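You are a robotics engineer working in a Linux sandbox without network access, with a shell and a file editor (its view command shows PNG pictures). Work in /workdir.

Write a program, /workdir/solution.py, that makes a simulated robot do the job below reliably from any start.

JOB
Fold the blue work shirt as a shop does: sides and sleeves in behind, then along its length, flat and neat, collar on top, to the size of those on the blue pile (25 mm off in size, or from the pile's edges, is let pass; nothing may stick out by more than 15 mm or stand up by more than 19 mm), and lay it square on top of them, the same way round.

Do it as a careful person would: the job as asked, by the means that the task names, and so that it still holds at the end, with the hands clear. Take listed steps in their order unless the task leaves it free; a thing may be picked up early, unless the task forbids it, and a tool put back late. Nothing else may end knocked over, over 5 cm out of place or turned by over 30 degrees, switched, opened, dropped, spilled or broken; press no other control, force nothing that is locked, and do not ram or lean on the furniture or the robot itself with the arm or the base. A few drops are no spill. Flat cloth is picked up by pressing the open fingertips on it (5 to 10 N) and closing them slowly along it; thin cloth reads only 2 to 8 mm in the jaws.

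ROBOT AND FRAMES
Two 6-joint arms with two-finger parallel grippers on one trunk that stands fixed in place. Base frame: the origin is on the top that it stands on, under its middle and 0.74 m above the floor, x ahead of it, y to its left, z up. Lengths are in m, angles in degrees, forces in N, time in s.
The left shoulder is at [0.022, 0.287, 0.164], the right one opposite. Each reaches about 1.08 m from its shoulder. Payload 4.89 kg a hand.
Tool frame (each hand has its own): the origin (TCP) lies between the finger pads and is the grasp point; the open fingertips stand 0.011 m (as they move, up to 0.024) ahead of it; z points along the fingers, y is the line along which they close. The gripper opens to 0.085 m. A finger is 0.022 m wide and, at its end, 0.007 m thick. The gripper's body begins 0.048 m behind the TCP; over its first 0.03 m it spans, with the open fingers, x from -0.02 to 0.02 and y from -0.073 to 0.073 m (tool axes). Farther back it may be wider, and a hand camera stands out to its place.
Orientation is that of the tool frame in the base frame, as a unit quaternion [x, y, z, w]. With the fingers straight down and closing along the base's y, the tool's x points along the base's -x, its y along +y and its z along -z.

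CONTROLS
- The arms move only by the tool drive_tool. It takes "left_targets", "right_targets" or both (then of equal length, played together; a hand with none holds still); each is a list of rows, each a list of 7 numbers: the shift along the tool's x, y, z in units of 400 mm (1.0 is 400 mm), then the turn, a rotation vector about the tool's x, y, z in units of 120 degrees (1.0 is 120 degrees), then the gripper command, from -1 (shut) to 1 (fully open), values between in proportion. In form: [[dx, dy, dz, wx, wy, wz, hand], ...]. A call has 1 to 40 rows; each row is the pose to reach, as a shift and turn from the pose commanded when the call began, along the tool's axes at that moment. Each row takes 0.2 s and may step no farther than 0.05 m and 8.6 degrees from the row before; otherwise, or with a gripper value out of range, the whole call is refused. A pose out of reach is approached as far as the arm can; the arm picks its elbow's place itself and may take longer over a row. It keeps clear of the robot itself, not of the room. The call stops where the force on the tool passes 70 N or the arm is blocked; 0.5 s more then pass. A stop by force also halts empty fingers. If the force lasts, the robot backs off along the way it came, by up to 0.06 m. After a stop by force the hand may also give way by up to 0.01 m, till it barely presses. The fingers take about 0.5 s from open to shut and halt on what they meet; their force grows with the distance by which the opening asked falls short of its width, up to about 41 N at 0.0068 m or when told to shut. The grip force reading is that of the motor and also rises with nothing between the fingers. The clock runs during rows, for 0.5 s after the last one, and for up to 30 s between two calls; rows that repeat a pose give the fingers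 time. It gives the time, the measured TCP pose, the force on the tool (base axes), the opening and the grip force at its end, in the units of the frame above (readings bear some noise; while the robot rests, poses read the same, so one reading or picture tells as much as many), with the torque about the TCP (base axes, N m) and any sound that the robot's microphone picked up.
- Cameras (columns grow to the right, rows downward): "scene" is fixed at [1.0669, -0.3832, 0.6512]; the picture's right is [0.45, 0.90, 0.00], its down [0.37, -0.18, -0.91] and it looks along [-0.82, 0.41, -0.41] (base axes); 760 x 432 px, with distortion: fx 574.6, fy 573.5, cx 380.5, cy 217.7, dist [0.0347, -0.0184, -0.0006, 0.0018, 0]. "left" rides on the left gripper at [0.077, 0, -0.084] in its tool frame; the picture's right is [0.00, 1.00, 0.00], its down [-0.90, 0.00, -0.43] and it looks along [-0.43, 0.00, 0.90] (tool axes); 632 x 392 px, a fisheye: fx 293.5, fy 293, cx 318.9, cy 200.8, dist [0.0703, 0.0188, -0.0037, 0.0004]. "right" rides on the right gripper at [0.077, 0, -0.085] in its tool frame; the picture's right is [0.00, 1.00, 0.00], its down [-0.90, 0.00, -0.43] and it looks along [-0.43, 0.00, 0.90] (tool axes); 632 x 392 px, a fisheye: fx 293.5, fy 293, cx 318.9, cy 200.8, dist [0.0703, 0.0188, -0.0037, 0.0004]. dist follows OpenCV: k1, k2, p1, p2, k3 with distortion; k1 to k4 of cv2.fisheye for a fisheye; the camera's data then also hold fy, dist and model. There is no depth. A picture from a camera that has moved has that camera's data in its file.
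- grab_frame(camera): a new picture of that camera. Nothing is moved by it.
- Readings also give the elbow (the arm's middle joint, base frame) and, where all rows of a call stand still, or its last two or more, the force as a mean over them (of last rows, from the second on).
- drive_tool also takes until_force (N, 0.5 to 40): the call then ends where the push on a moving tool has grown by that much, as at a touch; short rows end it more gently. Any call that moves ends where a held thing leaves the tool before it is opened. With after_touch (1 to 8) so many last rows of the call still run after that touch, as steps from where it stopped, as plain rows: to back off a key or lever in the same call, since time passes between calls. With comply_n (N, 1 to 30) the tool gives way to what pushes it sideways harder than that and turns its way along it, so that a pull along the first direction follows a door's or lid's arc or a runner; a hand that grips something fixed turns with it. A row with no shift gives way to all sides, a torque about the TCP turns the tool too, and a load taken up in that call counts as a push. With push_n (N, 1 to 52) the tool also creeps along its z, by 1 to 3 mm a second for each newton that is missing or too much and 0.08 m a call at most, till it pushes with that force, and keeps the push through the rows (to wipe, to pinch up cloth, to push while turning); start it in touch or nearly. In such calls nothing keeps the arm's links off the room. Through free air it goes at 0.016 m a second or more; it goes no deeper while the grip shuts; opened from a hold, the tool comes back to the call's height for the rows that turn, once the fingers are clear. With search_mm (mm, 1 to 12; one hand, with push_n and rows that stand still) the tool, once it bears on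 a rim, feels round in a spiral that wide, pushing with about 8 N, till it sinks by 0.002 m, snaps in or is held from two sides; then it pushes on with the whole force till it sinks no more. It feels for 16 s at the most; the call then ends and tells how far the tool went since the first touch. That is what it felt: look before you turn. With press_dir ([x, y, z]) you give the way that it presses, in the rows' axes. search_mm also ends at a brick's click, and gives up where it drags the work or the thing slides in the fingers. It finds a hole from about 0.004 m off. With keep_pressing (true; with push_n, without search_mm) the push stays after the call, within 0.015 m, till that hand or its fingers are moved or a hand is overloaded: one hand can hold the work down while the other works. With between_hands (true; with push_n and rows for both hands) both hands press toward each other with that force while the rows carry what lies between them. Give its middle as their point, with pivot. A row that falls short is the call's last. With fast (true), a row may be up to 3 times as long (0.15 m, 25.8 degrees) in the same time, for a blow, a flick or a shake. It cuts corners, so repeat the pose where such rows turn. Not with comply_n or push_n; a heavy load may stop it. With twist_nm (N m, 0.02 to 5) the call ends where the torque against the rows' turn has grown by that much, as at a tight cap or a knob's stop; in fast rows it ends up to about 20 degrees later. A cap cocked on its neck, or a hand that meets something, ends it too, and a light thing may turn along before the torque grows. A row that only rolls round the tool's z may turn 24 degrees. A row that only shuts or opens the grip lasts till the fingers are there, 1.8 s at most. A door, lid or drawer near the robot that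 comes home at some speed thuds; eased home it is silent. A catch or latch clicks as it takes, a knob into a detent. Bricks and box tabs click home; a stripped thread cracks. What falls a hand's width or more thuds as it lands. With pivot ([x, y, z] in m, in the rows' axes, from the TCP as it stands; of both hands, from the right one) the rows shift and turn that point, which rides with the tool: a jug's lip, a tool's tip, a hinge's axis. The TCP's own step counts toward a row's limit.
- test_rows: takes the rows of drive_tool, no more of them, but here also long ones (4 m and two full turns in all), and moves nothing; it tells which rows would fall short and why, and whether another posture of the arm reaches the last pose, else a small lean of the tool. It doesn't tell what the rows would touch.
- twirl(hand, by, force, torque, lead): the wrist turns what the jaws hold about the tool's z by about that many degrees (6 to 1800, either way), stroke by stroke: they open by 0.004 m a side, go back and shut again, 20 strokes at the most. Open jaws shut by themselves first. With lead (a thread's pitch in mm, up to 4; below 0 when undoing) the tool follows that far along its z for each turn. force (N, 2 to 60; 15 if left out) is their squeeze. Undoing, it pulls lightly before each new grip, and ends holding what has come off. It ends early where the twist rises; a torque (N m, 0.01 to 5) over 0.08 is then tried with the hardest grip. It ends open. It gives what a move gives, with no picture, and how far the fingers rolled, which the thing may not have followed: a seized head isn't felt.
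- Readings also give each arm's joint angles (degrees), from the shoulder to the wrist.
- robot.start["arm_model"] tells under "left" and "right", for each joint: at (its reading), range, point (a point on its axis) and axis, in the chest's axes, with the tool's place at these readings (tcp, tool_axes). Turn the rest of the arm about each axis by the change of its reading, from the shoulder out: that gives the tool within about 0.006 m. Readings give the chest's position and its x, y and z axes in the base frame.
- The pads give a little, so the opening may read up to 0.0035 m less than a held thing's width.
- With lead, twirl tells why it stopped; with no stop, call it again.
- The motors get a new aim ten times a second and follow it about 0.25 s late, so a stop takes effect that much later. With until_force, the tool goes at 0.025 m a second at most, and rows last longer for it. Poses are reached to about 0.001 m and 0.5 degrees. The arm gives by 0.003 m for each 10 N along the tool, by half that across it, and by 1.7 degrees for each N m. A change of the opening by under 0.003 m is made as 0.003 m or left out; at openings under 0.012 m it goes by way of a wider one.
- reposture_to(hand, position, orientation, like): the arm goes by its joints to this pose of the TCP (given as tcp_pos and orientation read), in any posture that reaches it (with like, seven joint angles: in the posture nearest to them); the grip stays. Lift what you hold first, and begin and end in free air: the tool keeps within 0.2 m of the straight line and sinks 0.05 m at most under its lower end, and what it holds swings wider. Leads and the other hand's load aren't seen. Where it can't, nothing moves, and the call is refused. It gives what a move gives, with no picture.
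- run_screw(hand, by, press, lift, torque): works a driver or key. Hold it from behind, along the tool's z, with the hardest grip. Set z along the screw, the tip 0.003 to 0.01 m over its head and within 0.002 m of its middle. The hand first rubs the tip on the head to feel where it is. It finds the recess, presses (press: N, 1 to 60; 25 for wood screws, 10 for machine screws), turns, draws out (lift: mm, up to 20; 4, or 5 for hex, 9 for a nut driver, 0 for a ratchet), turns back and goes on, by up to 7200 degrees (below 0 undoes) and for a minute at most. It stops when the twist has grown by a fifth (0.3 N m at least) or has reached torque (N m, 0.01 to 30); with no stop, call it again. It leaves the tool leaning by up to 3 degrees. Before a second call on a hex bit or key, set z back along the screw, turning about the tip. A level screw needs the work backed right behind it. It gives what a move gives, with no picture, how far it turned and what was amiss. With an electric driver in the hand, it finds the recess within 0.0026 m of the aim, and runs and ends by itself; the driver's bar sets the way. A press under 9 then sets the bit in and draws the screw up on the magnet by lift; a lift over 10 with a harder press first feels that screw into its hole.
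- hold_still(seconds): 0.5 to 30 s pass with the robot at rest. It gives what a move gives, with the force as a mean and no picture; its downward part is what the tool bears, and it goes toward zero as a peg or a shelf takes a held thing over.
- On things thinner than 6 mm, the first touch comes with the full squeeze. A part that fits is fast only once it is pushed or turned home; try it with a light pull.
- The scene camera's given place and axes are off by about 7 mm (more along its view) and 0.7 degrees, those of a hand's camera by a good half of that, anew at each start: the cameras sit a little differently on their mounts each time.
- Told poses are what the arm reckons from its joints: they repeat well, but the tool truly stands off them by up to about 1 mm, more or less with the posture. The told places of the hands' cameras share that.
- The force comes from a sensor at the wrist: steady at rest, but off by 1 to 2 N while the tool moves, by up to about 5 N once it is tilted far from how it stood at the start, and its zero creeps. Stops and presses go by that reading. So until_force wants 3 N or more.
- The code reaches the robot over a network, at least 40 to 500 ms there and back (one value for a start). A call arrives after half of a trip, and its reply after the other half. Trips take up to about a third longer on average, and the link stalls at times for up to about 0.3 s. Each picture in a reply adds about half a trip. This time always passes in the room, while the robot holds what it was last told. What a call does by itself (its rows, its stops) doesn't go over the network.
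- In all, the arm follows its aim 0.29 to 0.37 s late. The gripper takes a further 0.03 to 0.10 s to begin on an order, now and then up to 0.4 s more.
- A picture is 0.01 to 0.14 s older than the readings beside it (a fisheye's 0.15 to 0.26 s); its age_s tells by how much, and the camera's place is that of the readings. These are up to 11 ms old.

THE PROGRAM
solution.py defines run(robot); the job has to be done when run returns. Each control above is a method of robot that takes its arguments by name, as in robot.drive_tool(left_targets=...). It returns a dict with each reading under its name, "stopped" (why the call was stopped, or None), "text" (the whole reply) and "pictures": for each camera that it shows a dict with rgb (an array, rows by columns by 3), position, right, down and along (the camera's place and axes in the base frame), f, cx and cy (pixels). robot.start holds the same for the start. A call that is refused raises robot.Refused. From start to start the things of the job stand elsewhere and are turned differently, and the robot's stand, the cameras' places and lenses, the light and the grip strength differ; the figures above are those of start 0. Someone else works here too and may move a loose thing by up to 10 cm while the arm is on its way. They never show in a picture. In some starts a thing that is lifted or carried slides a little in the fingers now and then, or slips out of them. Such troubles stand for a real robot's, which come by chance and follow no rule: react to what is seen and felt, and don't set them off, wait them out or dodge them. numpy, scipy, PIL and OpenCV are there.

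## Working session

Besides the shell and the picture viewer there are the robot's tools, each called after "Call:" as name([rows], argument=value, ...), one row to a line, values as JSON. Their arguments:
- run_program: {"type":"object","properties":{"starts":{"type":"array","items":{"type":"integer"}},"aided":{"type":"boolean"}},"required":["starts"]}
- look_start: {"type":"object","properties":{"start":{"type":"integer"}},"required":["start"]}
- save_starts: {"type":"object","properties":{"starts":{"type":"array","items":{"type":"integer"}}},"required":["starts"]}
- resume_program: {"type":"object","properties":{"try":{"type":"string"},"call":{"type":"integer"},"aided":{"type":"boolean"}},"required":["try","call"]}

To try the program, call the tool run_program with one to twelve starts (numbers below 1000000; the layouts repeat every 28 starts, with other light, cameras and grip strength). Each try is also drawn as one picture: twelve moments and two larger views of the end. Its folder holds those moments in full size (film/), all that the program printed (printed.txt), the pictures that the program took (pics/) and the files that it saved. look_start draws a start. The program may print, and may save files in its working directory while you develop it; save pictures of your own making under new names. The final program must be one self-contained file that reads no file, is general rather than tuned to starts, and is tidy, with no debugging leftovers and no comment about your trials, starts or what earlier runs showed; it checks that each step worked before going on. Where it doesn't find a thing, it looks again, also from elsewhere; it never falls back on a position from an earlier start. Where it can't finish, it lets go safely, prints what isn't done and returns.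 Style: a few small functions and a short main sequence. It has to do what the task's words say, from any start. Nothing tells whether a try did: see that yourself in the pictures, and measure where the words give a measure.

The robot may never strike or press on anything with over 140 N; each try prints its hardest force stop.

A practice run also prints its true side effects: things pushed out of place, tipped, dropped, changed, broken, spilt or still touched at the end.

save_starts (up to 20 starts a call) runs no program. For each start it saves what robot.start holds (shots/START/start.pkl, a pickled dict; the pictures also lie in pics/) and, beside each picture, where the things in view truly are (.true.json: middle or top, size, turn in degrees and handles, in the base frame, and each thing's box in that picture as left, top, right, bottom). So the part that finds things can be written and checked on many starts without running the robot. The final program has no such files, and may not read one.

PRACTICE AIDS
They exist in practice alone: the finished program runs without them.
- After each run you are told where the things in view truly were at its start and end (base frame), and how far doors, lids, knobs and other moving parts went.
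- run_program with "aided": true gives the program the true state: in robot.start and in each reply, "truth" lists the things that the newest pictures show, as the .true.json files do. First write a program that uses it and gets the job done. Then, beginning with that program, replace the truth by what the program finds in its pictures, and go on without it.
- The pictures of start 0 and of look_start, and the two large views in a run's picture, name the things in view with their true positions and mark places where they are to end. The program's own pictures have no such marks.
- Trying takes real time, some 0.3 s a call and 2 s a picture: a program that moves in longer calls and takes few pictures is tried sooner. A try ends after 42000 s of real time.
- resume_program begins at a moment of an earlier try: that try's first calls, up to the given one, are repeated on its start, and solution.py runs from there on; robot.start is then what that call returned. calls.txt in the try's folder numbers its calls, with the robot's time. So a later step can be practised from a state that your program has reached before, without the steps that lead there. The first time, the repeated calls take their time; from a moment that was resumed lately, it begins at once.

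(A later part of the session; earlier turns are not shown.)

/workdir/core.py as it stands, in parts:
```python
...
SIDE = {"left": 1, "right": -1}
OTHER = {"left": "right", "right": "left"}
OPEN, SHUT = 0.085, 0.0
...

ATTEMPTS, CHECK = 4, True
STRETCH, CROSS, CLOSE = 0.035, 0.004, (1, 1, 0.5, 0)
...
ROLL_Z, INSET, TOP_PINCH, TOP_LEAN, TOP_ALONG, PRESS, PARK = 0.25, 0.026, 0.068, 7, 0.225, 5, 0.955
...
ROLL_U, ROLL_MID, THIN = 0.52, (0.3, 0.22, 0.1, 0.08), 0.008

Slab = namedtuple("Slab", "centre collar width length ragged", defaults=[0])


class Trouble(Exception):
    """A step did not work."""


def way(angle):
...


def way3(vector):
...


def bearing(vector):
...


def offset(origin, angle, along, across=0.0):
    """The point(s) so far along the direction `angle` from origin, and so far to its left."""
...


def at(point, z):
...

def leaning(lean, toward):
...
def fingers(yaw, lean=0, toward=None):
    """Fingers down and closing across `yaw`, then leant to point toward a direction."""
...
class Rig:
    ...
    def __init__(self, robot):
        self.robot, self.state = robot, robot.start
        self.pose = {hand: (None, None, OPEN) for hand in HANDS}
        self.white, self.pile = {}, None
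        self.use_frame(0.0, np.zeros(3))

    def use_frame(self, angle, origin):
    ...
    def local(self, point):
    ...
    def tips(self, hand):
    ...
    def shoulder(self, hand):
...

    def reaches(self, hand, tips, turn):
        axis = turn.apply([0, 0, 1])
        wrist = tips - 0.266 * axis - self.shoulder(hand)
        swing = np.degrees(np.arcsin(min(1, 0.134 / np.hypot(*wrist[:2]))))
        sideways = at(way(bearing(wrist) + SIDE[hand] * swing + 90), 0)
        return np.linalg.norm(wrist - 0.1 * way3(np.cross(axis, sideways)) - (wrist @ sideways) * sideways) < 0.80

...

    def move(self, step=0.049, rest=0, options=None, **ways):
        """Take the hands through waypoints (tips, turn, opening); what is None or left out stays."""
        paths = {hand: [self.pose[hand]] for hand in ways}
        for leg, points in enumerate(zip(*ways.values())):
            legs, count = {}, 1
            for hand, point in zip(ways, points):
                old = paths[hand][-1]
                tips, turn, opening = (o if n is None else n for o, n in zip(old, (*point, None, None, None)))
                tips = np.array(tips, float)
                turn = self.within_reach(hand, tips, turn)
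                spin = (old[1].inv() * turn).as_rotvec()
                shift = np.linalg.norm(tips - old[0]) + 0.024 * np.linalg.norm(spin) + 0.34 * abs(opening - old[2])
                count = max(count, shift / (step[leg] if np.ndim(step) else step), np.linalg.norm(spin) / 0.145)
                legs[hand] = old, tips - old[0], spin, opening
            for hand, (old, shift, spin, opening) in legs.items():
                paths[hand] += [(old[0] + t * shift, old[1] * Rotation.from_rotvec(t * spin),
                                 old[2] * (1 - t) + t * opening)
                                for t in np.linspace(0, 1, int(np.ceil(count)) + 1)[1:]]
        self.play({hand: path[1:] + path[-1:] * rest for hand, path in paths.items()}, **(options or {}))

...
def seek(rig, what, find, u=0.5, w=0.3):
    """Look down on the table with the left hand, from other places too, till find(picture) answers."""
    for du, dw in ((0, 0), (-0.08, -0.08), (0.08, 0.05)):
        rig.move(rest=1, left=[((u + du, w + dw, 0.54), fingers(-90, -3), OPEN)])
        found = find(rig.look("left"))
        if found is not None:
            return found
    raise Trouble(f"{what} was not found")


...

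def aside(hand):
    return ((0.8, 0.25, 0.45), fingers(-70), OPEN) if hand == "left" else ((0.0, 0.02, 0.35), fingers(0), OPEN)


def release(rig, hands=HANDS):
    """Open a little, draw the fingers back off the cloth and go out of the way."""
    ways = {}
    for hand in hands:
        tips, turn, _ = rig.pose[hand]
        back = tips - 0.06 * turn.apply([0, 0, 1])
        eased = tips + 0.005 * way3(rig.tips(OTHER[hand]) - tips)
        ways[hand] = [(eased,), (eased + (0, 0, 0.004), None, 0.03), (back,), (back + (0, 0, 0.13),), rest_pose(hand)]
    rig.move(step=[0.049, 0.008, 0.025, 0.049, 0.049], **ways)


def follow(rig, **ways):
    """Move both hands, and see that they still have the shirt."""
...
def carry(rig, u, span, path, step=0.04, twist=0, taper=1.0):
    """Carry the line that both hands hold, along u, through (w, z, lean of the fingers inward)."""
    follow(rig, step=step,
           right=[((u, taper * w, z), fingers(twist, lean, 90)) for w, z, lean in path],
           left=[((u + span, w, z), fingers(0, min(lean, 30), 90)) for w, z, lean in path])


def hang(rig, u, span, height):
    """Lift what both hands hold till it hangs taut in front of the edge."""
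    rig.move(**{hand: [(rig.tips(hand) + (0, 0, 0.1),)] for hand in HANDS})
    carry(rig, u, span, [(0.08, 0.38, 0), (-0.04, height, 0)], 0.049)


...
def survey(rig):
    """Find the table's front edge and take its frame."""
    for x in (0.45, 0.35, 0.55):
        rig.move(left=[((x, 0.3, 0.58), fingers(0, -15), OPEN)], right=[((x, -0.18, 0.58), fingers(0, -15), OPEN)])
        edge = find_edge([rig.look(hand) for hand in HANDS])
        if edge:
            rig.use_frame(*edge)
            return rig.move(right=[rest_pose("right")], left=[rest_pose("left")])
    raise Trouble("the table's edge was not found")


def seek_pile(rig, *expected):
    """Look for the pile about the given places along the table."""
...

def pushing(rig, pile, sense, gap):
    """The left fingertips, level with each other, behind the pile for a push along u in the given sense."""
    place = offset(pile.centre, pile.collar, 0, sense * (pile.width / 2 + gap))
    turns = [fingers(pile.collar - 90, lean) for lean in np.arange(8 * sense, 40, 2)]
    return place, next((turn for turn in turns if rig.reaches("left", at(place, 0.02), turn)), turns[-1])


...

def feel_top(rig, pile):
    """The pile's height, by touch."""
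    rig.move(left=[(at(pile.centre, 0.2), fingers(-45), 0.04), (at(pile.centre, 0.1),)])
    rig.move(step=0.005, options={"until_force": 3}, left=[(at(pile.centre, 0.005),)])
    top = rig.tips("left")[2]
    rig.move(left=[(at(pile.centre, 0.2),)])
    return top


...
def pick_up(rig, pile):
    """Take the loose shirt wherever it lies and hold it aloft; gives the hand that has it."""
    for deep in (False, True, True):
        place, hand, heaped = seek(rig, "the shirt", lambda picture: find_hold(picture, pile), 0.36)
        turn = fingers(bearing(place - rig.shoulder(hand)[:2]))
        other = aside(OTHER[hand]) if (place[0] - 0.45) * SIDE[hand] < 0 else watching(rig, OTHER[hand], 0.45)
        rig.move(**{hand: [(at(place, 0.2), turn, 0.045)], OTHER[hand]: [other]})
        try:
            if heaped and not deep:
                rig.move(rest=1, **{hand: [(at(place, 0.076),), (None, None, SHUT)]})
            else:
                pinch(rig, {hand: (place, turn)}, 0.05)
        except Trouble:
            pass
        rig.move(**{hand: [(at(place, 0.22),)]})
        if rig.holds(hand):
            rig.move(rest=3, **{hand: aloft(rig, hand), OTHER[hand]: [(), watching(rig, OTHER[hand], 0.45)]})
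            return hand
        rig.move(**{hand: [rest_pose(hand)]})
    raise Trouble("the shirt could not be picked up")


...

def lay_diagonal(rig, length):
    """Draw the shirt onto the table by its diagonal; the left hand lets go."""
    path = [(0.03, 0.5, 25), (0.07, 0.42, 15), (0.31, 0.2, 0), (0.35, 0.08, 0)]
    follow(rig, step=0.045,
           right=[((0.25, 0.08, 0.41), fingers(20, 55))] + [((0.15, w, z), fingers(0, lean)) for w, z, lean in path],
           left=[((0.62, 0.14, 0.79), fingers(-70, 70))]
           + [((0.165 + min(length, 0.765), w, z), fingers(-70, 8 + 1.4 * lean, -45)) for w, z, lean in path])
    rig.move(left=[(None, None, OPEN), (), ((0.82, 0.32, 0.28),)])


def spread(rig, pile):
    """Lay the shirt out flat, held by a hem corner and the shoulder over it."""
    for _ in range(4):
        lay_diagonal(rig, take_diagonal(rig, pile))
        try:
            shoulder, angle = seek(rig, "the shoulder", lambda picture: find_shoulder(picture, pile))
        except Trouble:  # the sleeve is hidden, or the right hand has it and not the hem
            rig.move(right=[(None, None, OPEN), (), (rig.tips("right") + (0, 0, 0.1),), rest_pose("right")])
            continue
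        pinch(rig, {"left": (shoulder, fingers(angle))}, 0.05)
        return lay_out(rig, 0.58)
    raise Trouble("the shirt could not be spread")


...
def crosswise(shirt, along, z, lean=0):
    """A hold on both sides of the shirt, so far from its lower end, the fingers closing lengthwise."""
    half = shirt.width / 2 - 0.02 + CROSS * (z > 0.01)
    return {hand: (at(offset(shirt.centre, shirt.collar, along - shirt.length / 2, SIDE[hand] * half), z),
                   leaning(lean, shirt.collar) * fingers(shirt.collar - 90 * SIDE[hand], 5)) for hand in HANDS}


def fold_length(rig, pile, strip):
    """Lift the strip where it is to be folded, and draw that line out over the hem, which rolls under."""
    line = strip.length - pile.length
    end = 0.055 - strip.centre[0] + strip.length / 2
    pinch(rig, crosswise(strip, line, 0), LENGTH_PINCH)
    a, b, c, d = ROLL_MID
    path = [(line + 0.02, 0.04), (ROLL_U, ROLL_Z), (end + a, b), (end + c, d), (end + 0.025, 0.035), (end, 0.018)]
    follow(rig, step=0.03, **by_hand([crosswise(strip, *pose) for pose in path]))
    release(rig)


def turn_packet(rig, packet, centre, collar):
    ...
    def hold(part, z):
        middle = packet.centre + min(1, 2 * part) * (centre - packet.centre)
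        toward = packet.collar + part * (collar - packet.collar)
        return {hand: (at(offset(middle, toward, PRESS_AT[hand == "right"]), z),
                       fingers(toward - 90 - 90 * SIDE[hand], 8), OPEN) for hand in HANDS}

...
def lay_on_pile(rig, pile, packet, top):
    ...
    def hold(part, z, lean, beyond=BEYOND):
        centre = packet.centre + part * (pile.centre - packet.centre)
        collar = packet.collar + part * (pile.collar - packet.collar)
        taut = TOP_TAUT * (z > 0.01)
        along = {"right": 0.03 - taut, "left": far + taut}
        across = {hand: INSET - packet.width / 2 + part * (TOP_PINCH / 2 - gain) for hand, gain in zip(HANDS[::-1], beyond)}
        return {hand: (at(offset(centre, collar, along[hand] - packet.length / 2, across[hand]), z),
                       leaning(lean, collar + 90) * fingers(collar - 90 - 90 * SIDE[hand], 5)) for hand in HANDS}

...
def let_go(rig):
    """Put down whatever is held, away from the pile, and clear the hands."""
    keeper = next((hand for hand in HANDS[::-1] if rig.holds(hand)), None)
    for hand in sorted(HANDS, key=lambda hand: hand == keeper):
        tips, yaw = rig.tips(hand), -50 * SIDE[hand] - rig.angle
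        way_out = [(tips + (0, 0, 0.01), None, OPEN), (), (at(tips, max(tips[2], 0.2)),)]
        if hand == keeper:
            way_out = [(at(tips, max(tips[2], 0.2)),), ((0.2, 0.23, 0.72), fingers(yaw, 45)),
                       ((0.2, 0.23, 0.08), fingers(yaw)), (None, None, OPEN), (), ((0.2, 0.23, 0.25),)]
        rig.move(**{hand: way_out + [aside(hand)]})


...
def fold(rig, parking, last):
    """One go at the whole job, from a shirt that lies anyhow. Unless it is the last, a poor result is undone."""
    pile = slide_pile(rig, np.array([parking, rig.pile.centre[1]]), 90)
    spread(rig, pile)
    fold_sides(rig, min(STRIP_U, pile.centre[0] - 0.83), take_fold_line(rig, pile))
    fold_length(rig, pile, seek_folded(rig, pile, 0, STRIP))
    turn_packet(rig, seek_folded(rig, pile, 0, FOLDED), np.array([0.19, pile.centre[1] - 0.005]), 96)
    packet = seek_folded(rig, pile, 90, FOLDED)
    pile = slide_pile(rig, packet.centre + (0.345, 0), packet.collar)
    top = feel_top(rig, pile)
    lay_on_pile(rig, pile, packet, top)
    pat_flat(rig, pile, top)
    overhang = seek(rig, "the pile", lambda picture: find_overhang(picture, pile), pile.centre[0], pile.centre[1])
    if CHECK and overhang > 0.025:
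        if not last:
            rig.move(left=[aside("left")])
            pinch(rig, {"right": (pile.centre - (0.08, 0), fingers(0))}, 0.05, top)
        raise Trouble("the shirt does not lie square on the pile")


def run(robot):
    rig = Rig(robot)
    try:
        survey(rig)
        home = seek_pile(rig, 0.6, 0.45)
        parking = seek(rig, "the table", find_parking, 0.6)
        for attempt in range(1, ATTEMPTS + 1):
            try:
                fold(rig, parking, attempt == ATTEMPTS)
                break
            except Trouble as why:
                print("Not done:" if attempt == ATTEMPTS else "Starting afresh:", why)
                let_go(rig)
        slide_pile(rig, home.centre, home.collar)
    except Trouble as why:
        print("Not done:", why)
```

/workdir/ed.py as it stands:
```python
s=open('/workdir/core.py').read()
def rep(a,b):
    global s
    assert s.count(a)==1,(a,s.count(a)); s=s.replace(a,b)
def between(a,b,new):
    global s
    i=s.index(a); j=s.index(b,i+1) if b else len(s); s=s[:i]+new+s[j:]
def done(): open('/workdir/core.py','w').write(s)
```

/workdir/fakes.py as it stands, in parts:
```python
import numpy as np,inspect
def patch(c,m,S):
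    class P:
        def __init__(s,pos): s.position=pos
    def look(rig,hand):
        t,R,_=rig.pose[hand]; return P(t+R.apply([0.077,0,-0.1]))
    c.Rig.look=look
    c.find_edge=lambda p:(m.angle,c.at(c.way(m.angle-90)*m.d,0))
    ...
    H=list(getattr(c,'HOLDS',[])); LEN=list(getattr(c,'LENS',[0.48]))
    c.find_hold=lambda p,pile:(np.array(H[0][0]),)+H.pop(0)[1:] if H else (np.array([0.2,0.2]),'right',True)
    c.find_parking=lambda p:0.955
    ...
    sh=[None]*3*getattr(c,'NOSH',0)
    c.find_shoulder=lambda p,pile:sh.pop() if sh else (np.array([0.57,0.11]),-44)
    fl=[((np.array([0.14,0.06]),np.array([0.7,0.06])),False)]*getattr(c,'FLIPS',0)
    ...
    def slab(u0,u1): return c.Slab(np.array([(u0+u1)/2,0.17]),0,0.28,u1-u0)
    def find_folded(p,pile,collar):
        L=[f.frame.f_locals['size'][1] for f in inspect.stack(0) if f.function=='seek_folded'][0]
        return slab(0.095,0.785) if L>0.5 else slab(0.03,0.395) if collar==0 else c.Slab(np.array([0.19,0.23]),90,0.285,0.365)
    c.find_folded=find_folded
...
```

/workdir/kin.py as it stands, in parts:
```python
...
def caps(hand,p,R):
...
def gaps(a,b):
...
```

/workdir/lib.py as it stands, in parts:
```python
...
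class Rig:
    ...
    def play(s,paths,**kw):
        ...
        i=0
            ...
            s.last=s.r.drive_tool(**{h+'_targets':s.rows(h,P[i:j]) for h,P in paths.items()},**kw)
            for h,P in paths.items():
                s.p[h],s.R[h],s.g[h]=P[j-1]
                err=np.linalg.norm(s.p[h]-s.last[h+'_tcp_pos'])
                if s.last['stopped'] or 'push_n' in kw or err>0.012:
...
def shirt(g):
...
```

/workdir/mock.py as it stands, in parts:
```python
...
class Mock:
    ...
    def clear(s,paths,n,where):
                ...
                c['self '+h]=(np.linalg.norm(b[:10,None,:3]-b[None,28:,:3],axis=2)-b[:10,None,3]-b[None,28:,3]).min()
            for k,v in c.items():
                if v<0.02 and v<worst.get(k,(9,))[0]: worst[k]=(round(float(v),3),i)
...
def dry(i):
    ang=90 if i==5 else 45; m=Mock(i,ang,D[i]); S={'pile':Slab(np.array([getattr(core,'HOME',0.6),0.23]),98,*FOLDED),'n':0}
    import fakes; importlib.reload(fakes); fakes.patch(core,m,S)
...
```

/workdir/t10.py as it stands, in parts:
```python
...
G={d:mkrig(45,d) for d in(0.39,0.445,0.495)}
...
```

View /workdir/v/a.png

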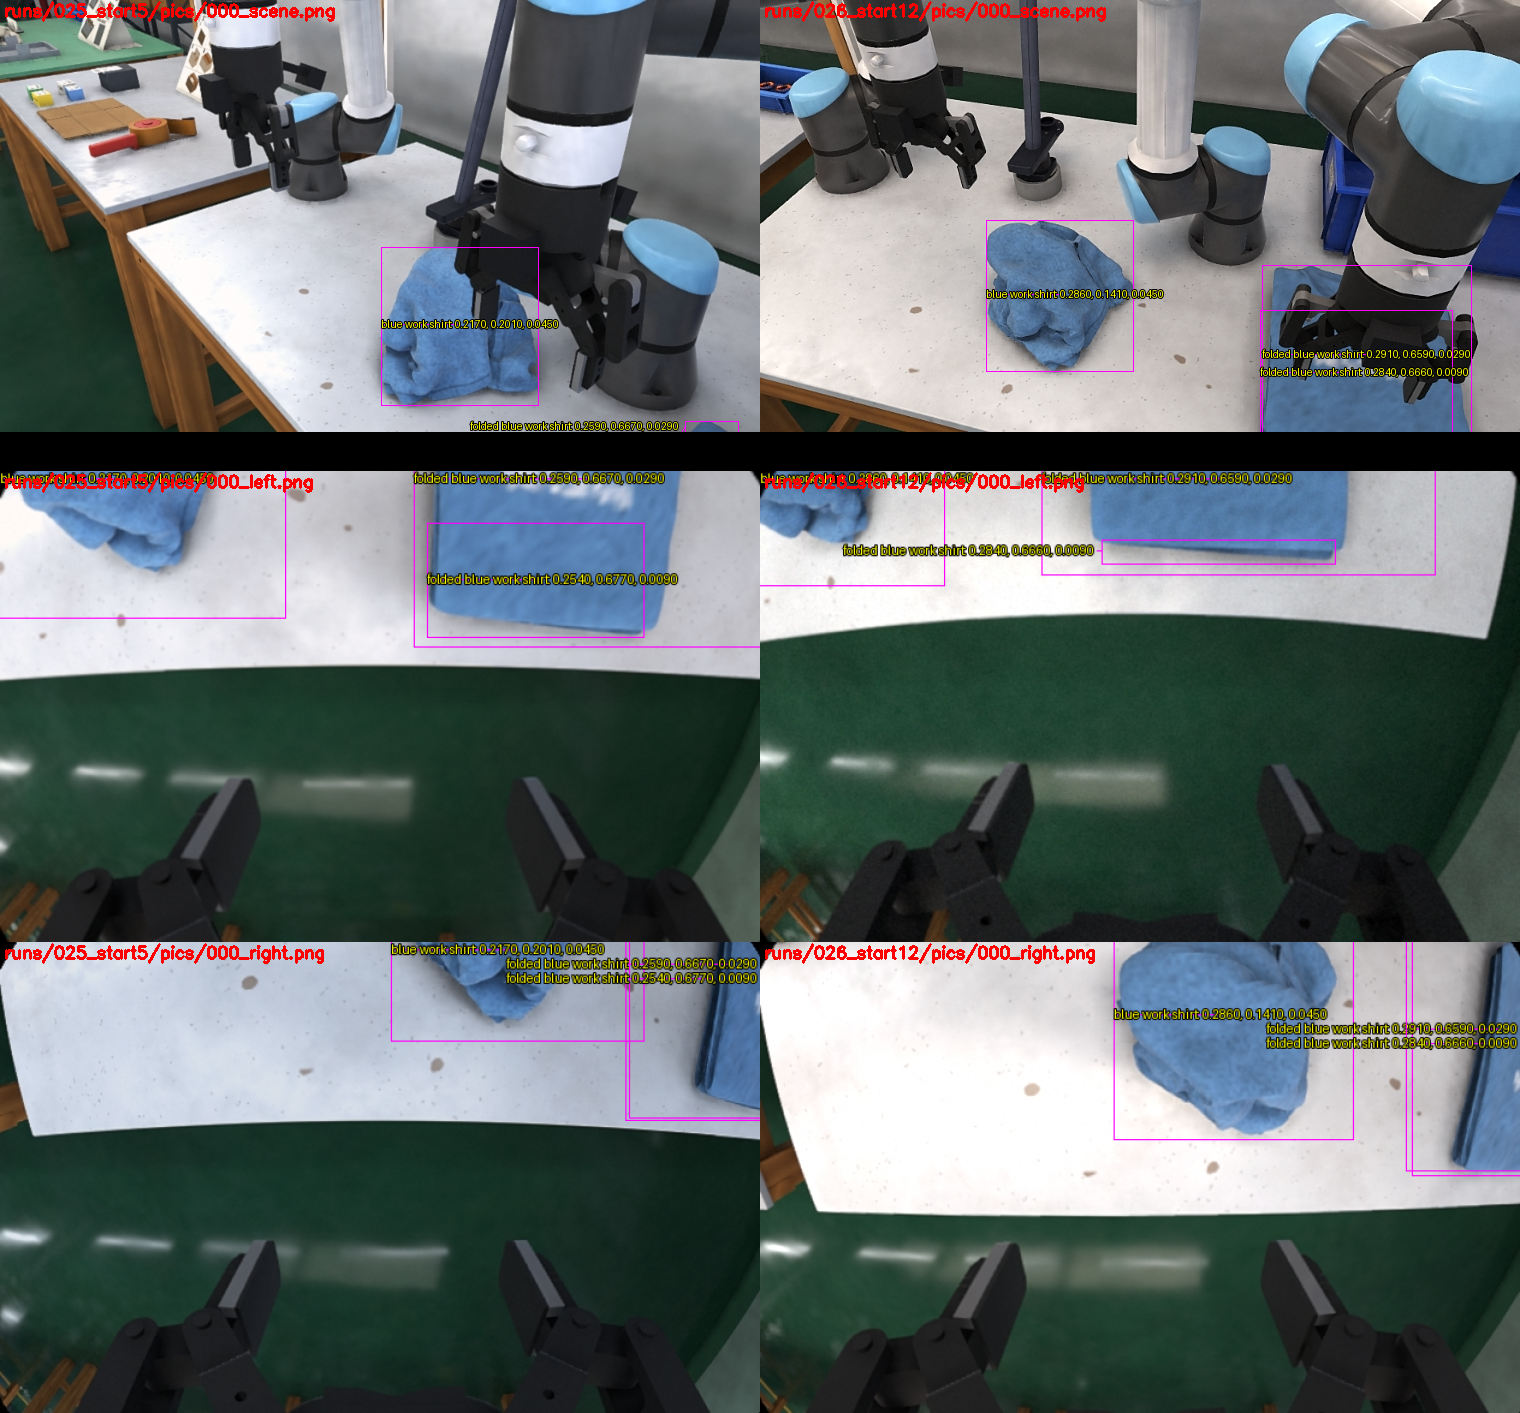

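```bash
cd /workdir && cp core.py core_v6.py && cat t10.py | head -30 && cat x2.py | tail -40 && cat > e.py <<'E'
from ed import *
rep('''Slab = namedtuple("Slab", "centre collar width length ragged", defaults=[0])
''','''Slab = namedtuple("Slab", "centre collar width length ragged", defaults=[0])

# Where the arms have room depends on how the robot stands to the edge: askew, or square with a base at either side.
Stance = namedtuple("Stance", "origin diagonal slant roll packet")
ASKEW = Stance(origin=0.0, diagonal=(0.15, 0.35), slant=0, roll=0.0, packet=0.19)
SQUARE = Stance(origin=-0.41, diagonal=(-0.04, 0.17), slant=24, roll=0.1, packet=0.15)
''')
between('    def reaches(self','    def move(self','''    def wrist(self, hand, tips, turn):
        return tips - turn.apply([0, 0, 0.266]) - self.shoulder(hand)

    def reaches(self, hand, tips, turn):
        wrist = self.wrist(hand, tips, turn)
        if np.hypot(*wrist[:2]) < NEAR:
            return False
        swing = np.degrees(np.arcsin(0.134 / np.hypot(*wrist[:2])))
        sideways = at(way(bearing(wrist) + SIDE[hand] * swing + 90), 0)
        link = 0.1 * way3(np.cross(turn.apply([0, 0, 1]), sideways))
        return np.linalg.norm(wrist - link - (wrist @ sideways) * sideways) < 0.80

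    def within_reach(self, hand, tips, turn):
        """Lean the tool as far as it takes to bring the wrist nearer to its shoulder, or away from it."""
        cramped = np.hypot(*self.wrist(hand, tips, turn)[:2]) < NEAR
        toward = 90 * SIDE[hand] - self.angle if cramped else bearing(tips - self.shoulder(hand))
        turns = (leaning(lean, toward) * turn for lean in range(0, 90, 2))
        return next((leant for leant in turns if self.reaches(hand, tips, leant)), turn)

''')
rep('ATTEMPTS, CHECK = 4, True','ATTEMPTS, CHECK, NEAR = 4, True, 0.275')
rep('''            rig.use_frame(*edge)
''','''            angle, foot = edge
            rig.stance = SQUARE if angle > 70 else ASKEW
            rig.use_frame(angle, foot + at(rig.stance.origin * way(angle), 0))
''')
rep('self.white, self.pile = {}, None','self.white, self.pile, self.stance = {}, None, None')
rep('''        rig.move(rest=1, left=[((u + du, w + dw, 0.54), fingers(-90, -3), OPEN)])
''','''        base = rig.shoulder("left")
        back = max(0, w + dw + 0.3 - base[1]) * (u + du > base[0] - 0.28)
        rig.move(rest=1, left=[((u + du, w + dw - back, 0.54), fingers(-90, -3 - 95 * back), OPEN)])
''')
between('def pushing(','def feel_top','''def pushing(rig, pile, shift, gap):
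    """The left fingertips, level with each other, at the pile's side and in line with the shift wanted of it."""
    sense = np.sign(shift[0])
    place = offset(pile.centre, pile.collar, -shift[1] / abs(shift[0]) * pile.width / 2, sense * (pile.width / 2 + gap))
    turns = [fingers(pile.collar - 90, lean) for lean in np.arange(8 * sense, 40, 2)]
    return place, next((turn for turn in turns if rig.reaches("left", at(place, 0.02), turn)), turns[-1])


def slide_pile(rig, centre, collar):
    """Push the pile along the table with the left hand's fingertips; gives where it then lies."""
    pile = seek_pile(rig, rig.pile.centre[0])
    for _ in range(4):
        du, dw = centre - pile.centre
        if abs(du) < 0.02:
            return pile
        shift = np.array([du, np.clip(dw, -0.7 * abs(du), 0.7 * abs(du))])
        goal = pile._replace(centre=pile.centre + shift,
                             collar=pile.collar + np.clip(collar - pile.collar, -60 * abs(du), 60 * abs(du)))
        (start, turn), (end, turned) = pushing(rig, pile, shift, 0.035), pushing(rig, goal, shift, 0.01)
        rig.move(left=[(at(start, 0.2), turn, OPEN), (at(start, 0.05), turn)])
        rig.move(step=0.005, options={"until_force": 8}, left=[(at(start, 0.007), turn)])
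        if rig.tips("left")[2] < 0.013:
            play = (0.025 * np.sign(du), 0)
            rig.move(step=0.02, left=[(at(start + play, 0.007),), (at(end, 0.006), turned), (at(end - play, 0.015),)])
        rig.move(left=[(at(rig.tips("left"), 0.2),)])
        pile = seek_pile(rig, goal.centre[0], pile.centre[0])
    raise Trouble("the pile did not slide")


''')
between('def lay_diagonal(','def spread(','''def lay_diagonal(rig, length):
    """Draw the shirt onto the table by its diagonal; the left hand lets go."""
    right, left = [((0.25, 0.08, 0.41), fingers(20, 55))], [((0.62, 0.14, 0.79), fingers(-25 - rig.angle, 70))]
    for part, z, lean in ((0.085, 0.5, 25), (0.2, 0.42, 15), (0.885, 0.2, 0), (1, 0.08, 0)):
        corner = np.multiply(rig.stance.diagonal, (1, part))
        cuff = offset(corner, part * rig.stance.slant, min(length + 0.015, 0.78))
        right.append((at(corner, z), fingers(0, lean)))
        left.append((at(cuff, z), fingers(-70, 8 + 1.4 * lean, -45)))
    follow(rig, step=0.045, right=right, left=left)
    rig.move(left=[(None, None, OPEN), (), (at(cuff - (0.11, 0.03), 0.28),)])


''')
rep('end = 0.055 - strip.centre[0]','end = 0.055 + rig.stance.roll - strip.centre[0]')
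rep('(ROLL_U, ROLL_Z), (end + a','(ROLL_U + rig.stance.roll, ROLL_Z), (end + a')
rep('np.array([0.19, pile.centre[1] - 0.005])','np.array([rig.stance.packet, pile.centre[1] - 0.005])')
rep('pile = slide_pile(rig, np.array([parking, rig.pile.centre[1]]), 90)','pile = slide_pile(rig, parking, 90)')
rep('''        home = seek_pile(rig, 0.6, 0.45)
        parking = seek(rig, "the table", find_parking, 0.6)
''','''        home = seek_pile(rig, 0.6 - rig.stance.origin, 0.45)
        parking = np.array([seek(rig, "the table", find_parking, 0.6),
                            min(home.centre[1], rig.shoulder("left")[1] - 0.27)])
''')
rep('''        slide_pile(rig, home.centre, home.collar)
''','''        if home.centre[0] > parking[0]:
            slide_pile(rig, parking, 90)
        slide_pile(rig, home.centre, home.collar)
''')
done()
E
python e.py && python - <<'E'
import re
s=open('mock.py').read()
s=s.replace("            for k,v in c.items():","""            for h,P in paths.items():
                C=kin.caps(h,*P[min(i,len(P)-1)]); G=kin.gaps(C[:3],C[5:]); ii,jj=np.unravel_index(G.argmin(),G.shape); c['own '+h+' '+kin.NAMES[ii]+'-'+kin.NAMES[5+jj]]=G.min()-0.02
            for k,v in c.items():""")
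s=s.replace("ang=90 if i==5 else 45","ang=90 if i in(5,12) else 45").replace("15:.51","12:.53,15:.51").replace("getattr(core,'HOME',0.6),0.23]","getattr(core,'HOME',0.6 if ang==45 else 1.07),0.24]")
open('mock.py','w').write(s)
s=open('fakes.py').read()
s=s.replace("def patch(c,m,S):\n","def patch(c,m,S):\n    B=m.angle>70\n")
s=s.replace("(np.array([0.2,0.2]),'right',True)","(np.array([0.61,0.28] if B else [0.2,0.2]),'right',True)")
s=s.replace("(np.array([0.57,0.11]),-44)","(np.array([0.44,0.12]),-20) if B else (np.array([0.57,0.11]),-44)")
s=s.replace("slab(0.03,0.395) if collar==0 else c.Slab(np.array([0.19,0.23]),90,0.285,0.365)","slab(0.03+B*c.SQUARE.roll,0.395+B*c.SQUARE.roll) if collar==0 else c.Slab(np.array([c.SQUARE.packet if B else 0.19,S['pile'].centre[1]]),90,0.285,0.365)")
open('fakes.py','w').write(s)
E
python mock.py 5 12
```

```text
import numpy as np,kin,itertools
from vt import *
TH=np.full((12,12),0.04); N=kin.NAMES
for a,b,v in(('w2','w1',0.018),('w1','w2',0.018),('w2','w2',0.02),('w1','w1',0.02),('elbow','grip',0.047),('fore','w2',0.025)): TH[N.index(a),N.index(b)]=v
G={d:mkrig(45,d) for d in(0.39,0.445,0.495)}
def clr(centre,collar,z,lean,splay,half=0.12,ds=G):
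    out=9;why=None;extra=0
    for d in ds:
        g=G[d];C=[]
        for hand,apart in zip(HANDS,splay):
            tips=at(offset(np.array(centre),collar,0,-SIDE[hand]*half),z); t0=leaning(lean,collar)*fingers(collar-90,-SIDE[hand]*apart)
            t=g.within_reach(hand,tips,t0); extra=max(extra,np.degrees((t*t0.inv()).magnitude()))
            p=g.into.inv().apply(tips-to_tips(t,0))+g.origin; R=g.into.inv()*t
            if kin.check(hand,[(p,R)]): return -1,('ik',hand,d),extra
            C.append(kin.caps(hand,p,R))
        M=kin.gaps(*C)-TH; i,j=np.unravel_index(M.argmin(),M.shape)
        if M.min()<out: out=M.min();why=(N[i],N[j],d)
    return round(float(out),3),why,round(extra)
def best(centre,collar,z,half=0.12,leans=(-15,0,15,25),need=0.005):
    R=[]
    for lean in leans:
        for sl in(-5,0,5,10,15,20):
            for sr in(0,5,10,15,20,25,30,35):
                R.append((lean**2*.5+sl**2+sr**2,lean,sl,sr))
    R.sort(); out=[]
    for _,lean,sl,sr in R:
        c=clr(centre,collar,z,lean,(sl,sr),half)
        if c[0]>need: out.append((lean,sl,sr,*c))
        if len(out)>=2: break
    return out

def _run(robot):
    rig = Rig(robot); survey(rig); home = seek_pile(rig, 0.6, 0.45)
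    for park, z, lean, step in TESTS:
        log('TEST', park, z, lean, step)
        pile = slide_pile(rig, np.array([park, rig.pile.centre[1]]), 90)
        u, w = pile.centre[0] + pile.width / 2 + 0.035, pile.centre[1]
        while (rig.within_reach('left', np.array([u, w, z]), fingers(0, lean)) * fingers(0, lean).inv()).magnitude() > 1e-6: lean += 2
        log('lean', lean)
        rig.move(left=[((u, w, 0.2), fingers(0, lean), OPEN), ((u, w, 0.05),), ((u, w, z),)], step=[0.049, 0.049, 0.01])
        for k in range(1, 8):
            rig.move(step=step, rest=2, left=[((u - 0.02 * k, w, z),)])
            if k in (1, 2, 3, 5): rig.look('left'); rig.move(left=[((u - 0.02 * k, w, z),)])
        rig.move(step=0.02, left=[((0.8, w, z), fingers(0, 8)), ((0.83, w, 0.015),)])
        rig.move(left=[((0.83, w, 0.2),)])
        seek_pile(rig, 0.65)
COMMON = dict(SCENE=())
LANES = {22: dict(TESTS=[(0.955, 0.005, 8, 0.02), (0.955, 0.005, 8, 0.005)]),
         50: dict(TESTS=[(0.94, 0.005, 0, 0.02), (0.94, 0.005, 8, 0.02)]),
         78: dict(TESTS=[(0.955, 0.009, 8, 0.02), (0.925, 0.007, 0, 0.02)]),
         20: dict(TESTS=[(0.955, 0.009, 0, 0.02), (0.955, 0.012, 0, 0.02)]),
         21: dict(TESTS=[(0.955, 0.009, 0, 0.02), (0.955, 0.006, 0, 0.02)])}
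NEAR fold:768>spread:639>take_diagonal:614>pick_up:559 {'arms eef-w3': (0.014, 3)} of 3
NEAR fold:768>spread:639>take_diagonal:614>pick_up:561 {'arms w3-w3': (0.01, 1), 'arms w2-w3': (0.008, 2), 'arms w3-w2': (0.01, 3)} of 31
NEAR fold:768>spread:639>lay_diagonal:633 {'pole left': (0.013, 7)} of 7
NEAR fold:768>spread:646>lay_out:653>carry:463>follow:452 {'own right ujoint-fingers': (0.003, 20)} of 22
NEAR fold:768>spread:646>lay_out:654>release:447 {'own right ujoint-fingers': (0.009, 3)} of 22
BAD fold:770>fold_length:693>follow:452 right [(37, 'limit', array([   7.,    8.,  127.,  130.,   89., -173.])), (38, 'limit', array([   6.,    9.,  128.,  131.,   89., -174.]))] 4 of 40
NEAR fold:770>fold_length:693>follow:452 {'arms cam-ujoint': (-0.02, 40)} of 40
BAD fold:770>fold_length:694>release:447 right [(0, 'limit', array([   4.,    9.,  129.,  133.,   90., -176.])), (1, 'limit', array([   4.,    9.,  130.,  133.,   90., -176.]))] 10 of 20
NEAR fold:770>fold_length:694>release:447 {'arms cam-ujoint': (-0.037, 6), 'arms cam-upper': (-0.024, 7)} of 20
BAD fold:771>turn_packet:708 right [(20, 'limit', array([   2.,   12.,  127.,  131.,   89., -174.])), (21, 'limit', array([   4.,   13.,  126.,  131.,   90., -177.]))] 5 of 23
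BAD fold:771>turn_packet:709 right [(0, 'limit', array([  6.,  13., 126., 131.,  90., 180.])), (1, 'limit', array([  6.,   8., 123., 123.,  90., 180.]))] 7 of 16
NEAR fold:771>turn_packet:709 {'arms cam-ujoint': (0.016, 1)} of 16
NEAR fold:775>lay_on_pile:728>pinch:418 {'arms grip-w2': (-0.011, 2), 'arms eef-w2': (-0.003, 4), 'arms w3-w2': (0.0, 5)} of 8
NEAR fold:775>lay_on_pile:728>pinch:426 {'arms w3-w2': (0.006, 4)} of 4
NEAR fold:775>lay_on_pile:731>follow:452 {'arms w3-w2': (0.01, 1)} of 23
start 5 calls 82 time 266 {'survey': 5, 'seek_pile>seek': 2, 'seek': 2, 'fold>slide_pile': 38, 'fold>spread': 69, 'fold>take_fold_line': 7, 'fold>fold_sides': 18, 'fold>seek_folded': 5, 'fold>fold_length': 19, 'fold>turn_packet': 14, 'fold>feel_top': 8, 'fold>lay_on_pile': 23, 'fold>pat_flat': 16, 'fold>seek': 3, 'slide_pile>seek_pile': 10, 'slide_pile': 26}
NEAR fold:768>spread:646>lay_out:653>carry:463>follow:452 {'own right ujoint-fingers': (0.011, 20)} of 22
NEAR fold:768>spread:646>lay_out:654>release:447 {'own right ujoint-fingers': (0.013, 3)} of 22
BAD fold:770>fold_length:693>follow:452 right [(37, 'limit', array([   7.,   12.,  122.,  129.,   89., -173.])), (38, 'limit', array([   5.,   12.,  124.,  131.,   90., -175.]))] 4 of 40
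NEAR fold:770>fold_length:693>follow:452 {'arms cam-ujoint': (0.006, 40)} of 40
BAD fold:770>fold_length:694>release:447 right [(0, 'limit', array([   4.,   12.,  125.,  132.,   90., -176.])), (1, 'limit', array([   4.,   12.,  125.,  132.,   90., -176.]))] 10 of 20
NEAR fold:770>fold_length:694>release:447 {'arms cam-ujoint': (-0.008, 6), 'arms cam-upper': (-0.0, 7)} of 20
BAD fold:771>turn_packet:708 right [(20, 'limit', array([   2.,   12.,  127.,  131.,   89., -174.])), (21, 'limit', array([   4.,   13.,  126.,  131.,   90., -177.]))] 5 of 23
BAD fold:771>turn_packet:709 right [(0, 'limit', array([  6.,  13., 126., 131.,  90., 180.])), (1, 'limit', array([  6.,   8., 123., 123.,  90., 180.]))] 7 of 16
NEAR fold:771>turn_packet:709 {'arms cam-ujoint': (0.016, 1)} of 16
NEAR fold:775>lay_on_pile:728>pinch:418 {'arms grip-w2': (-0.011, 2), 'arms eef-w2': (-0.003, 4), 'arms w3-w2': (0.0, 5)} of 8
NEAR fold:775>lay_on_pile:728>pinch:426 {'arms w3-w2': (0.006, 4)} of 4
NEAR fold:775>lay_on_pile:731>follow:452 {'arms w3-w2': (0.01, 1)} of 23
start 12 calls 82 time 265 {'survey': 6, 'seek_pile>seek': 2, 'seek': 2, 'fold>slide_pile': 38, 'fold>spread': 69, 'fold>take_fold_line': 7, 'fold>fold_sides': 18, 'fold>seek_folded': 5, 'fold>fold_length': 19, 'fold>turn_packet': 14, 'fold>feel_top': 8, 'fold>lay_on_pile': 23, 'fold>pat_flat': 16, 'fold>seek': 3, 'slide_pile>seek_pile': 10, 'slide_pile': 26}
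```

```bash
cd /workdir && cat > e.py <<'E'
from ed import *
between('Stance = namedtuple','\n\nclass Trouble','''Stance = namedtuple("Stance", "origin diagonal slant roll packet splay")
ASKEW = Stance(origin=0.0, diagonal=(0.15, 0.35), slant=0, roll=0.0, packet=0.19, splay=0)
SQUARE = Stance(origin=-0.41, diagonal=(-0.04, 0.17), slant=24, roll=0.15, packet=0.16, splay=40)
''')
between('        cramped = ','        return next((leant','''        cramped = np.hypot(*self.wrist(hand, tips, turn)[:2]) < NEAR
        toward = bearing(-self.wrist(hand, tips, turn) if cramped else tips - self.shoulder(hand))
        turns = (leaning(lean, toward) * turn for lean in range(0, 90, 2))
''')
between('def aside(','def release','''def aside(rig, hand):
    if hand == "left":
        return rig.local([0.7, 0.43, 0.45]), fingers(-70), OPEN
    return (0.0, 0.02, 0.35), fingers(0), OPEN


''')
rep('aside(OTHER[hand])','aside(rig, OTHER[hand])'); rep('[aside(hand)]','[aside(rig, hand)]'); rep('aside("left")','aside(rig, "left")')
between('    follow(rig, step=step,\n','def hang','''    splay = rig.stance.splay / 0.44
    follow(rig, step=step,
           right=[((u, taper * w, z), leaning(splay * w, 180) * fingers(twist, lean, 90)) for w, z, lean in path],
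           left=[((u + span, w, z), leaning(splay * w, 0) * fingers(0, min(lean, 30), 90)) for w, z, lean in path])


''')
rep('cuff - (0.11, 0.03)','cuff - (0.06, 0.06)')
rep('fingers(shirt.collar - 90 * SIDE[hand], 5))','fingers(shirt.collar + 90, -5 * SIDE[hand]))')
rep('(ROLL_U + rig.stance.roll, ROLL_Z)','(ROLL_U + rig.stance.roll, ROLL_Z, rig.stance.splay)')
rep('fingers(toward - 90 - 90 * SIDE[hand], 8), OPEN)','fingers(toward - 100 - 80 * SIDE[hand], -8 * SIDE[hand], toward), OPEN)')
rep('''        return {hand: (at(offset(centre, collar, along[hand]''','''        apart = {"right": 5 + rig.stance.splay / 4, "left": 5}
        return {hand: (at(offset(centre, collar, along[hand]''')
rep('fingers(collar - 90 - 90 * SIDE[hand], 5))','fingers(collar - 90 - 90 * SIDE[hand], apart[hand]))')
done()
E
python e.py && python mock.py 5 12 6 15 | cut -c1-260
```

```text
NEAR fold:772>spread:642>take_diagonal:617>pick_up:554 {'arms upper-w2': (-0.004, 15)} of 15
NEAR fold:772>spread:642>take_diagonal:617>pick_up:557 {'arms upper-w2': (-0.005, 1)} of 5
NEAR fold:772>spread:642>take_diagonal:617>pick_up:562 {'arms upper-w2': (-0.005, 2)} of 3
BAD fold:772>spread:642>lay_diagonal:635>follow:454 left [(7, 'reach'), (8, 'reach')] 2 of 34
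NEAR fold:772>spread:649>lay_out:656>carry:466>follow:454 {'own right ujoint-fingers': (0.01, 21)} of 23
NEAR fold:772>spread:649>lay_out:657>release:449 {'own right ujoint-fingers': (0.016, 3)} of 23
BAD fold:774>fold_length:693>pinch:418 left [(15, 'limit', array([ 52., -14., 113., 103.,  90., 174.])), (16, 'limit', array([  52.,  -13.,  115.,  106.,   91., -177.]))] 3 of 20
BAD fold:774>fold_length:697>release:449 left [(16, 'limit', array([  62.,    3.,   90.,   97.,   91., -176.])), (17, 'limit', array([ 61.,   1.,  90.,  95.,  91., 175.]))] 3 of 29
start 5 calls 84 time 271 {'survey': 5, 'seek_pile>seek': 2, 'seek': 2, 'fold>slide_pile': 38, 'fold>spread': 68, 'fold>take_fold_line': 7, 'fold>fold_sides': 18, 'fold>seek_folded': 5, 'fold>fold_length': 26, 'fold>turn_packet': 14, 'fold>feel_top': 8, 'fold>
NEAR fold:772>spread:642>take_diagonal:617>pick_up:554 {'arms upper-w2': (0.003, 15)} of 15
NEAR fold:772>spread:642>take_diagonal:617>pick_up:557 {'arms upper-w2': (0.007, 1)} of 5
NEAR fold:772>spread:642>take_diagonal:617>pick_up:562 {'arms upper-w2': (0.003, 3)} of 3
BAD fold:774>fold_length:693>pinch:418 left [(16, 'limit', array([ 49., -12., 114., 107.,  91., 180.])), (17, 'jump', array([   1.,    1.,    2.,    3.,    1., -351.]))] 2 of 20
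BAD fold:774>fold_length:697>release:449 left [(16, 'limit', array([  59.,    4.,   89.,   97.,   91., -179.])), (17, 'limit', array([ 58.,   2.,  89.,  95.,  90., 172.]))] 3 of 29
start 12 calls 84 time 271 {'survey': 6, 'seek_pile>seek': 2, 'seek': 2, 'fold>slide_pile': 38, 'fold>spread': 68, 'fold>take_fold_line': 7, 'fold>fold_sides': 18, 'fold>seek_folded': 5, 'fold>fold_length': 26, 'fold>turn_packet': 14, 'fold>feel_top': 8, 'fold
NEAR fold:772>spread:649>lay_out:656>carry:466>follow:454 {'pole right': (0.015, 21)} of 22
NEAR fold:772>spread:649>lay_out:657>release:449 {'pole right': (0.018, 3)} of 21
BAD fold:774>fold_length:696>follow:454 left [(26, 'limit', array([ 38., -19., 134., 120.,  89., 173.])), (27, 'limit', array([ 42., -17., 135., 124.,  90., 177.]))] 5 of 36
BAD fold:774>fold_length:697>release:449 left [(11, 'limit', array([  62.,  -14.,  116.,  107.,   90., -179.])), (12, 'jump', array([ -3.,  -2.,  -1.,  -3.,  -1., 348.]))] 2 of 29
start 6 calls 77 time 243 {'survey': 4, 'seek_pile>seek': 2, 'seek': 1, 'fold>slide_pile': 38, 'fold>spread': 64, 'fold>take_fold_line': 7, 'fold>fold_sides': 18, 'fold>seek_folded': 5, 'fold>fold_length': 25, 'fold>turn_packet': 14, 'fold>feel_top': 8, 'fold>
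BAD fold:774>fold_length:696>follow:454 left [(25, 'limit', array([ 37.,  -2., 119., 121.,  89., 172.])), (26, 'limit', array([ 40.,  -1., 120., 124.,  90., 175.]))] 7 of 36
BAD fold:774>fold_length:697>release:449 left [(10, 'limit', array([  60.,    3.,  104.,  111.,   91., -173.])), (11, 'limit', array([ 58.,   1., 103., 109.,  90., 177.]))] 3 of 29
start 15 calls 77 time 244 {'survey': 4, 'seek_pile>seek': 2, 'seek': 1, 'fold>slide_pile': 38, 'fold>spread': 65, 'fold>take_fold_line': 7, 'fold>fold_sides': 19, 'fold>seek_folded': 5, 'fold>fold_length': 25, 'fold>turn_packet': 14, 'fold>feel_top': 8, 'fold
```

```bash
cd /workdir && cat > e.py <<'E'
from ed import *
rep('fingers(shirt.collar + 90, -5 * SIDE[hand]))','fingers(shirt.collar - 90 * SIDE[hand], 5))')
rep('return rig.local([0.7, 0.43, 0.45]), fingers(-70), OPEN','return (0.8, min(0.25, rig.shoulder(hand)[1] - 0.39), 0.45), fingers(-70), OPEN')
rep('''    right, left = [((0.25, 0.08, 0.41), fingers(20, 55))], [((0.62, 0.14, 0.79), fingers(-25 - rig.angle, 70))]
''','''    right = [(rig.local([0.44, -0.09, 0.41]), fingers(65 - rig.angle, 55))]
    left = [(rig.local([0.66, 0.215, 0.79]), fingers(-25 - rig.angle, 70))]
''')
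done()
E
python e.py && python mock.py 5 12 6 15 | cut -c1-200;  K="NOSH=1,FLIPS=1,OVER=1,HOLDS=[((0.6,0.25),'right',True),((0.45,0.08),'left',False),((0.2,0.23),'right',True)],LENS=[0.48,0.65,0.6]" python mock.py 5 | cut -c1-200
```

```text
NEAR fold:773>spread:643>take_diagonal:617>pick_up:557 {'arms ujoint-fingers': (-0.001, 5)} of 5
NEAR fold:773>spread:643>take_diagonal:617>pick_up:562 {'arms ujoint-fingers': (0.003, 1)} of 3
NEAR fold:773>spread:650>lay_out:657>carry:466>follow:454 {'own right ujoint-fingers': (0.01, 21)} of 23
NEAR fold:773>spread:650>lay_out:658>release:449 {'own right ujoint-fingers': (0.016, 3)} of 23
NEAR fold:775>fold_length:697>follow:454 {'arms cam-ujoint': (0.011, 40)} of 40
NEAR fold:775>fold_length:697>follow:454 {'arms cam-ujoint': (0.011, 1)} of 1
NEAR fold:775>fold_length:698>release:449 {'arms cam-ujoint': (-0.001, 6), 'arms cam-upper': (0.019, 8)} of 20
start 5 calls 82 time 265 {'survey': 5, 'seek_pile>seek': 2, 'seek': 2, 'fold>slide_pile': 38, 'fold>spread': 68, 'fold>take_fold_line': 7, 'fold>fold_sides': 18, 'fold>seek_folded': 5, 'fold>fold_len
start 12 calls 82 time 265 {'survey': 6, 'seek_pile>seek': 2, 'seek': 2, 'fold>slide_pile': 38, 'fold>spread': 68, 'fold>take_fold_line': 7, 'fold>fold_sides': 18, 'fold>seek_folded': 5, 'fold>fold_le
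NEAR fold:773>spread:650>lay_out:657>carry:466>follow:454 {'pole right': (0.015, 21)} of 22
NEAR fold:773>spread:650>lay_out:658>release:449 {'pole right': (0.018, 3)} of 21
NEAR fold:775>fold_length:697>follow:454 {'pole left': (0.016, 35)} of 36
NEAR fold:775>fold_length:698>release:449 {'pole left': (0.018, 1)} of 21
start 6 calls 75 time 238 {'survey': 4, 'seek_pile>seek': 2, 'seek': 1, 'fold>slide_pile': 38, 'fold>spread': 64, 'fold>take_fold_line': 7, 'fold>fold_sides': 18, 'fold>seek_folded': 5, 'fold>fold_len
start 15 calls 75 time 239 {'survey': 4, 'seek_pile>seek': 2, 'seek': 1, 'fold>slide_pile': 38, 'fold>spread': 65, 'fold>take_fold_line': 7, 'fold>fold_sides': 19, 'fold>seek_folded': 5, 'fold>fold_le
NEAR fold:773>spread:650>lay_out:657>carry:466>follow:454 {'own right ujoint-fingers': (0.01, 21)} of 23
NEAR fold:773>spread:650>lay_out:658>release:449 {'own right ujoint-fingers': (0.016, 3)} of 23
NEAR fold:774>take_fold_line:669>lay_out:657>carry:466>follow:454 {'own right ujoint-fingers': (0.01, 21)} of 23
NEAR fold:774>take_fold_line:669>lay_out:658>release:449 {'own right ujoint-fingers': (0.016, 3)} of 23
NEAR fold:775>fold_length:697>follow:454 {'arms cam-ujoint': (0.011, 40)} of 40
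NEAR fold:775>fold_length:697>follow:454 {'arms cam-ujoint': (0.011, 1)} of 1
NEAR fold:775>fold_length:698>release:449 {'arms cam-ujoint': (-0.001, 6), 'arms cam-upper': (0.019, 8)} of 20
Starting afresh: the shirt does not lie square on the pile
BAD let_go:759 right [(16, 'jump', array([-26.,   2., -16., -32.,  -8., -28.])), (17, 'reach')] 4 of 40
NEAR fold:773>spread:650>lay_out:657>carry:466>follow:454 {'own right ujoint-fingers': (0.01, 21)} of 23
NEAR fold:773>spread:650>lay_out:658>release:449 {'own right ujoint-fingers': (0.016, 3)} of 23
NEAR fold:775>fold_length:697>follow:454 {'arms cam-ujoint': (0.011, 40)} of 40
NEAR fold:775>fold_length:697>follow:454 {'arms cam-ujoint': (0.011, 1)} of 1
NEAR fold:775>fold_length:698>release:449 {'arms cam-ujoint': (-0.001, 6), 'arms cam-upper': (0.019, 8)} of 20
start 5 calls 181 time 596 {'survey': 5, 'seek_pile>seek': 2, 'seek': 2, 'fold>slide_pile': 79, 'fold>spread': 200, 'fold>take_fold_line': 36, 'fold>fold_sides': 37, 'fold>seek_folded': 10, 'fold>fold
```

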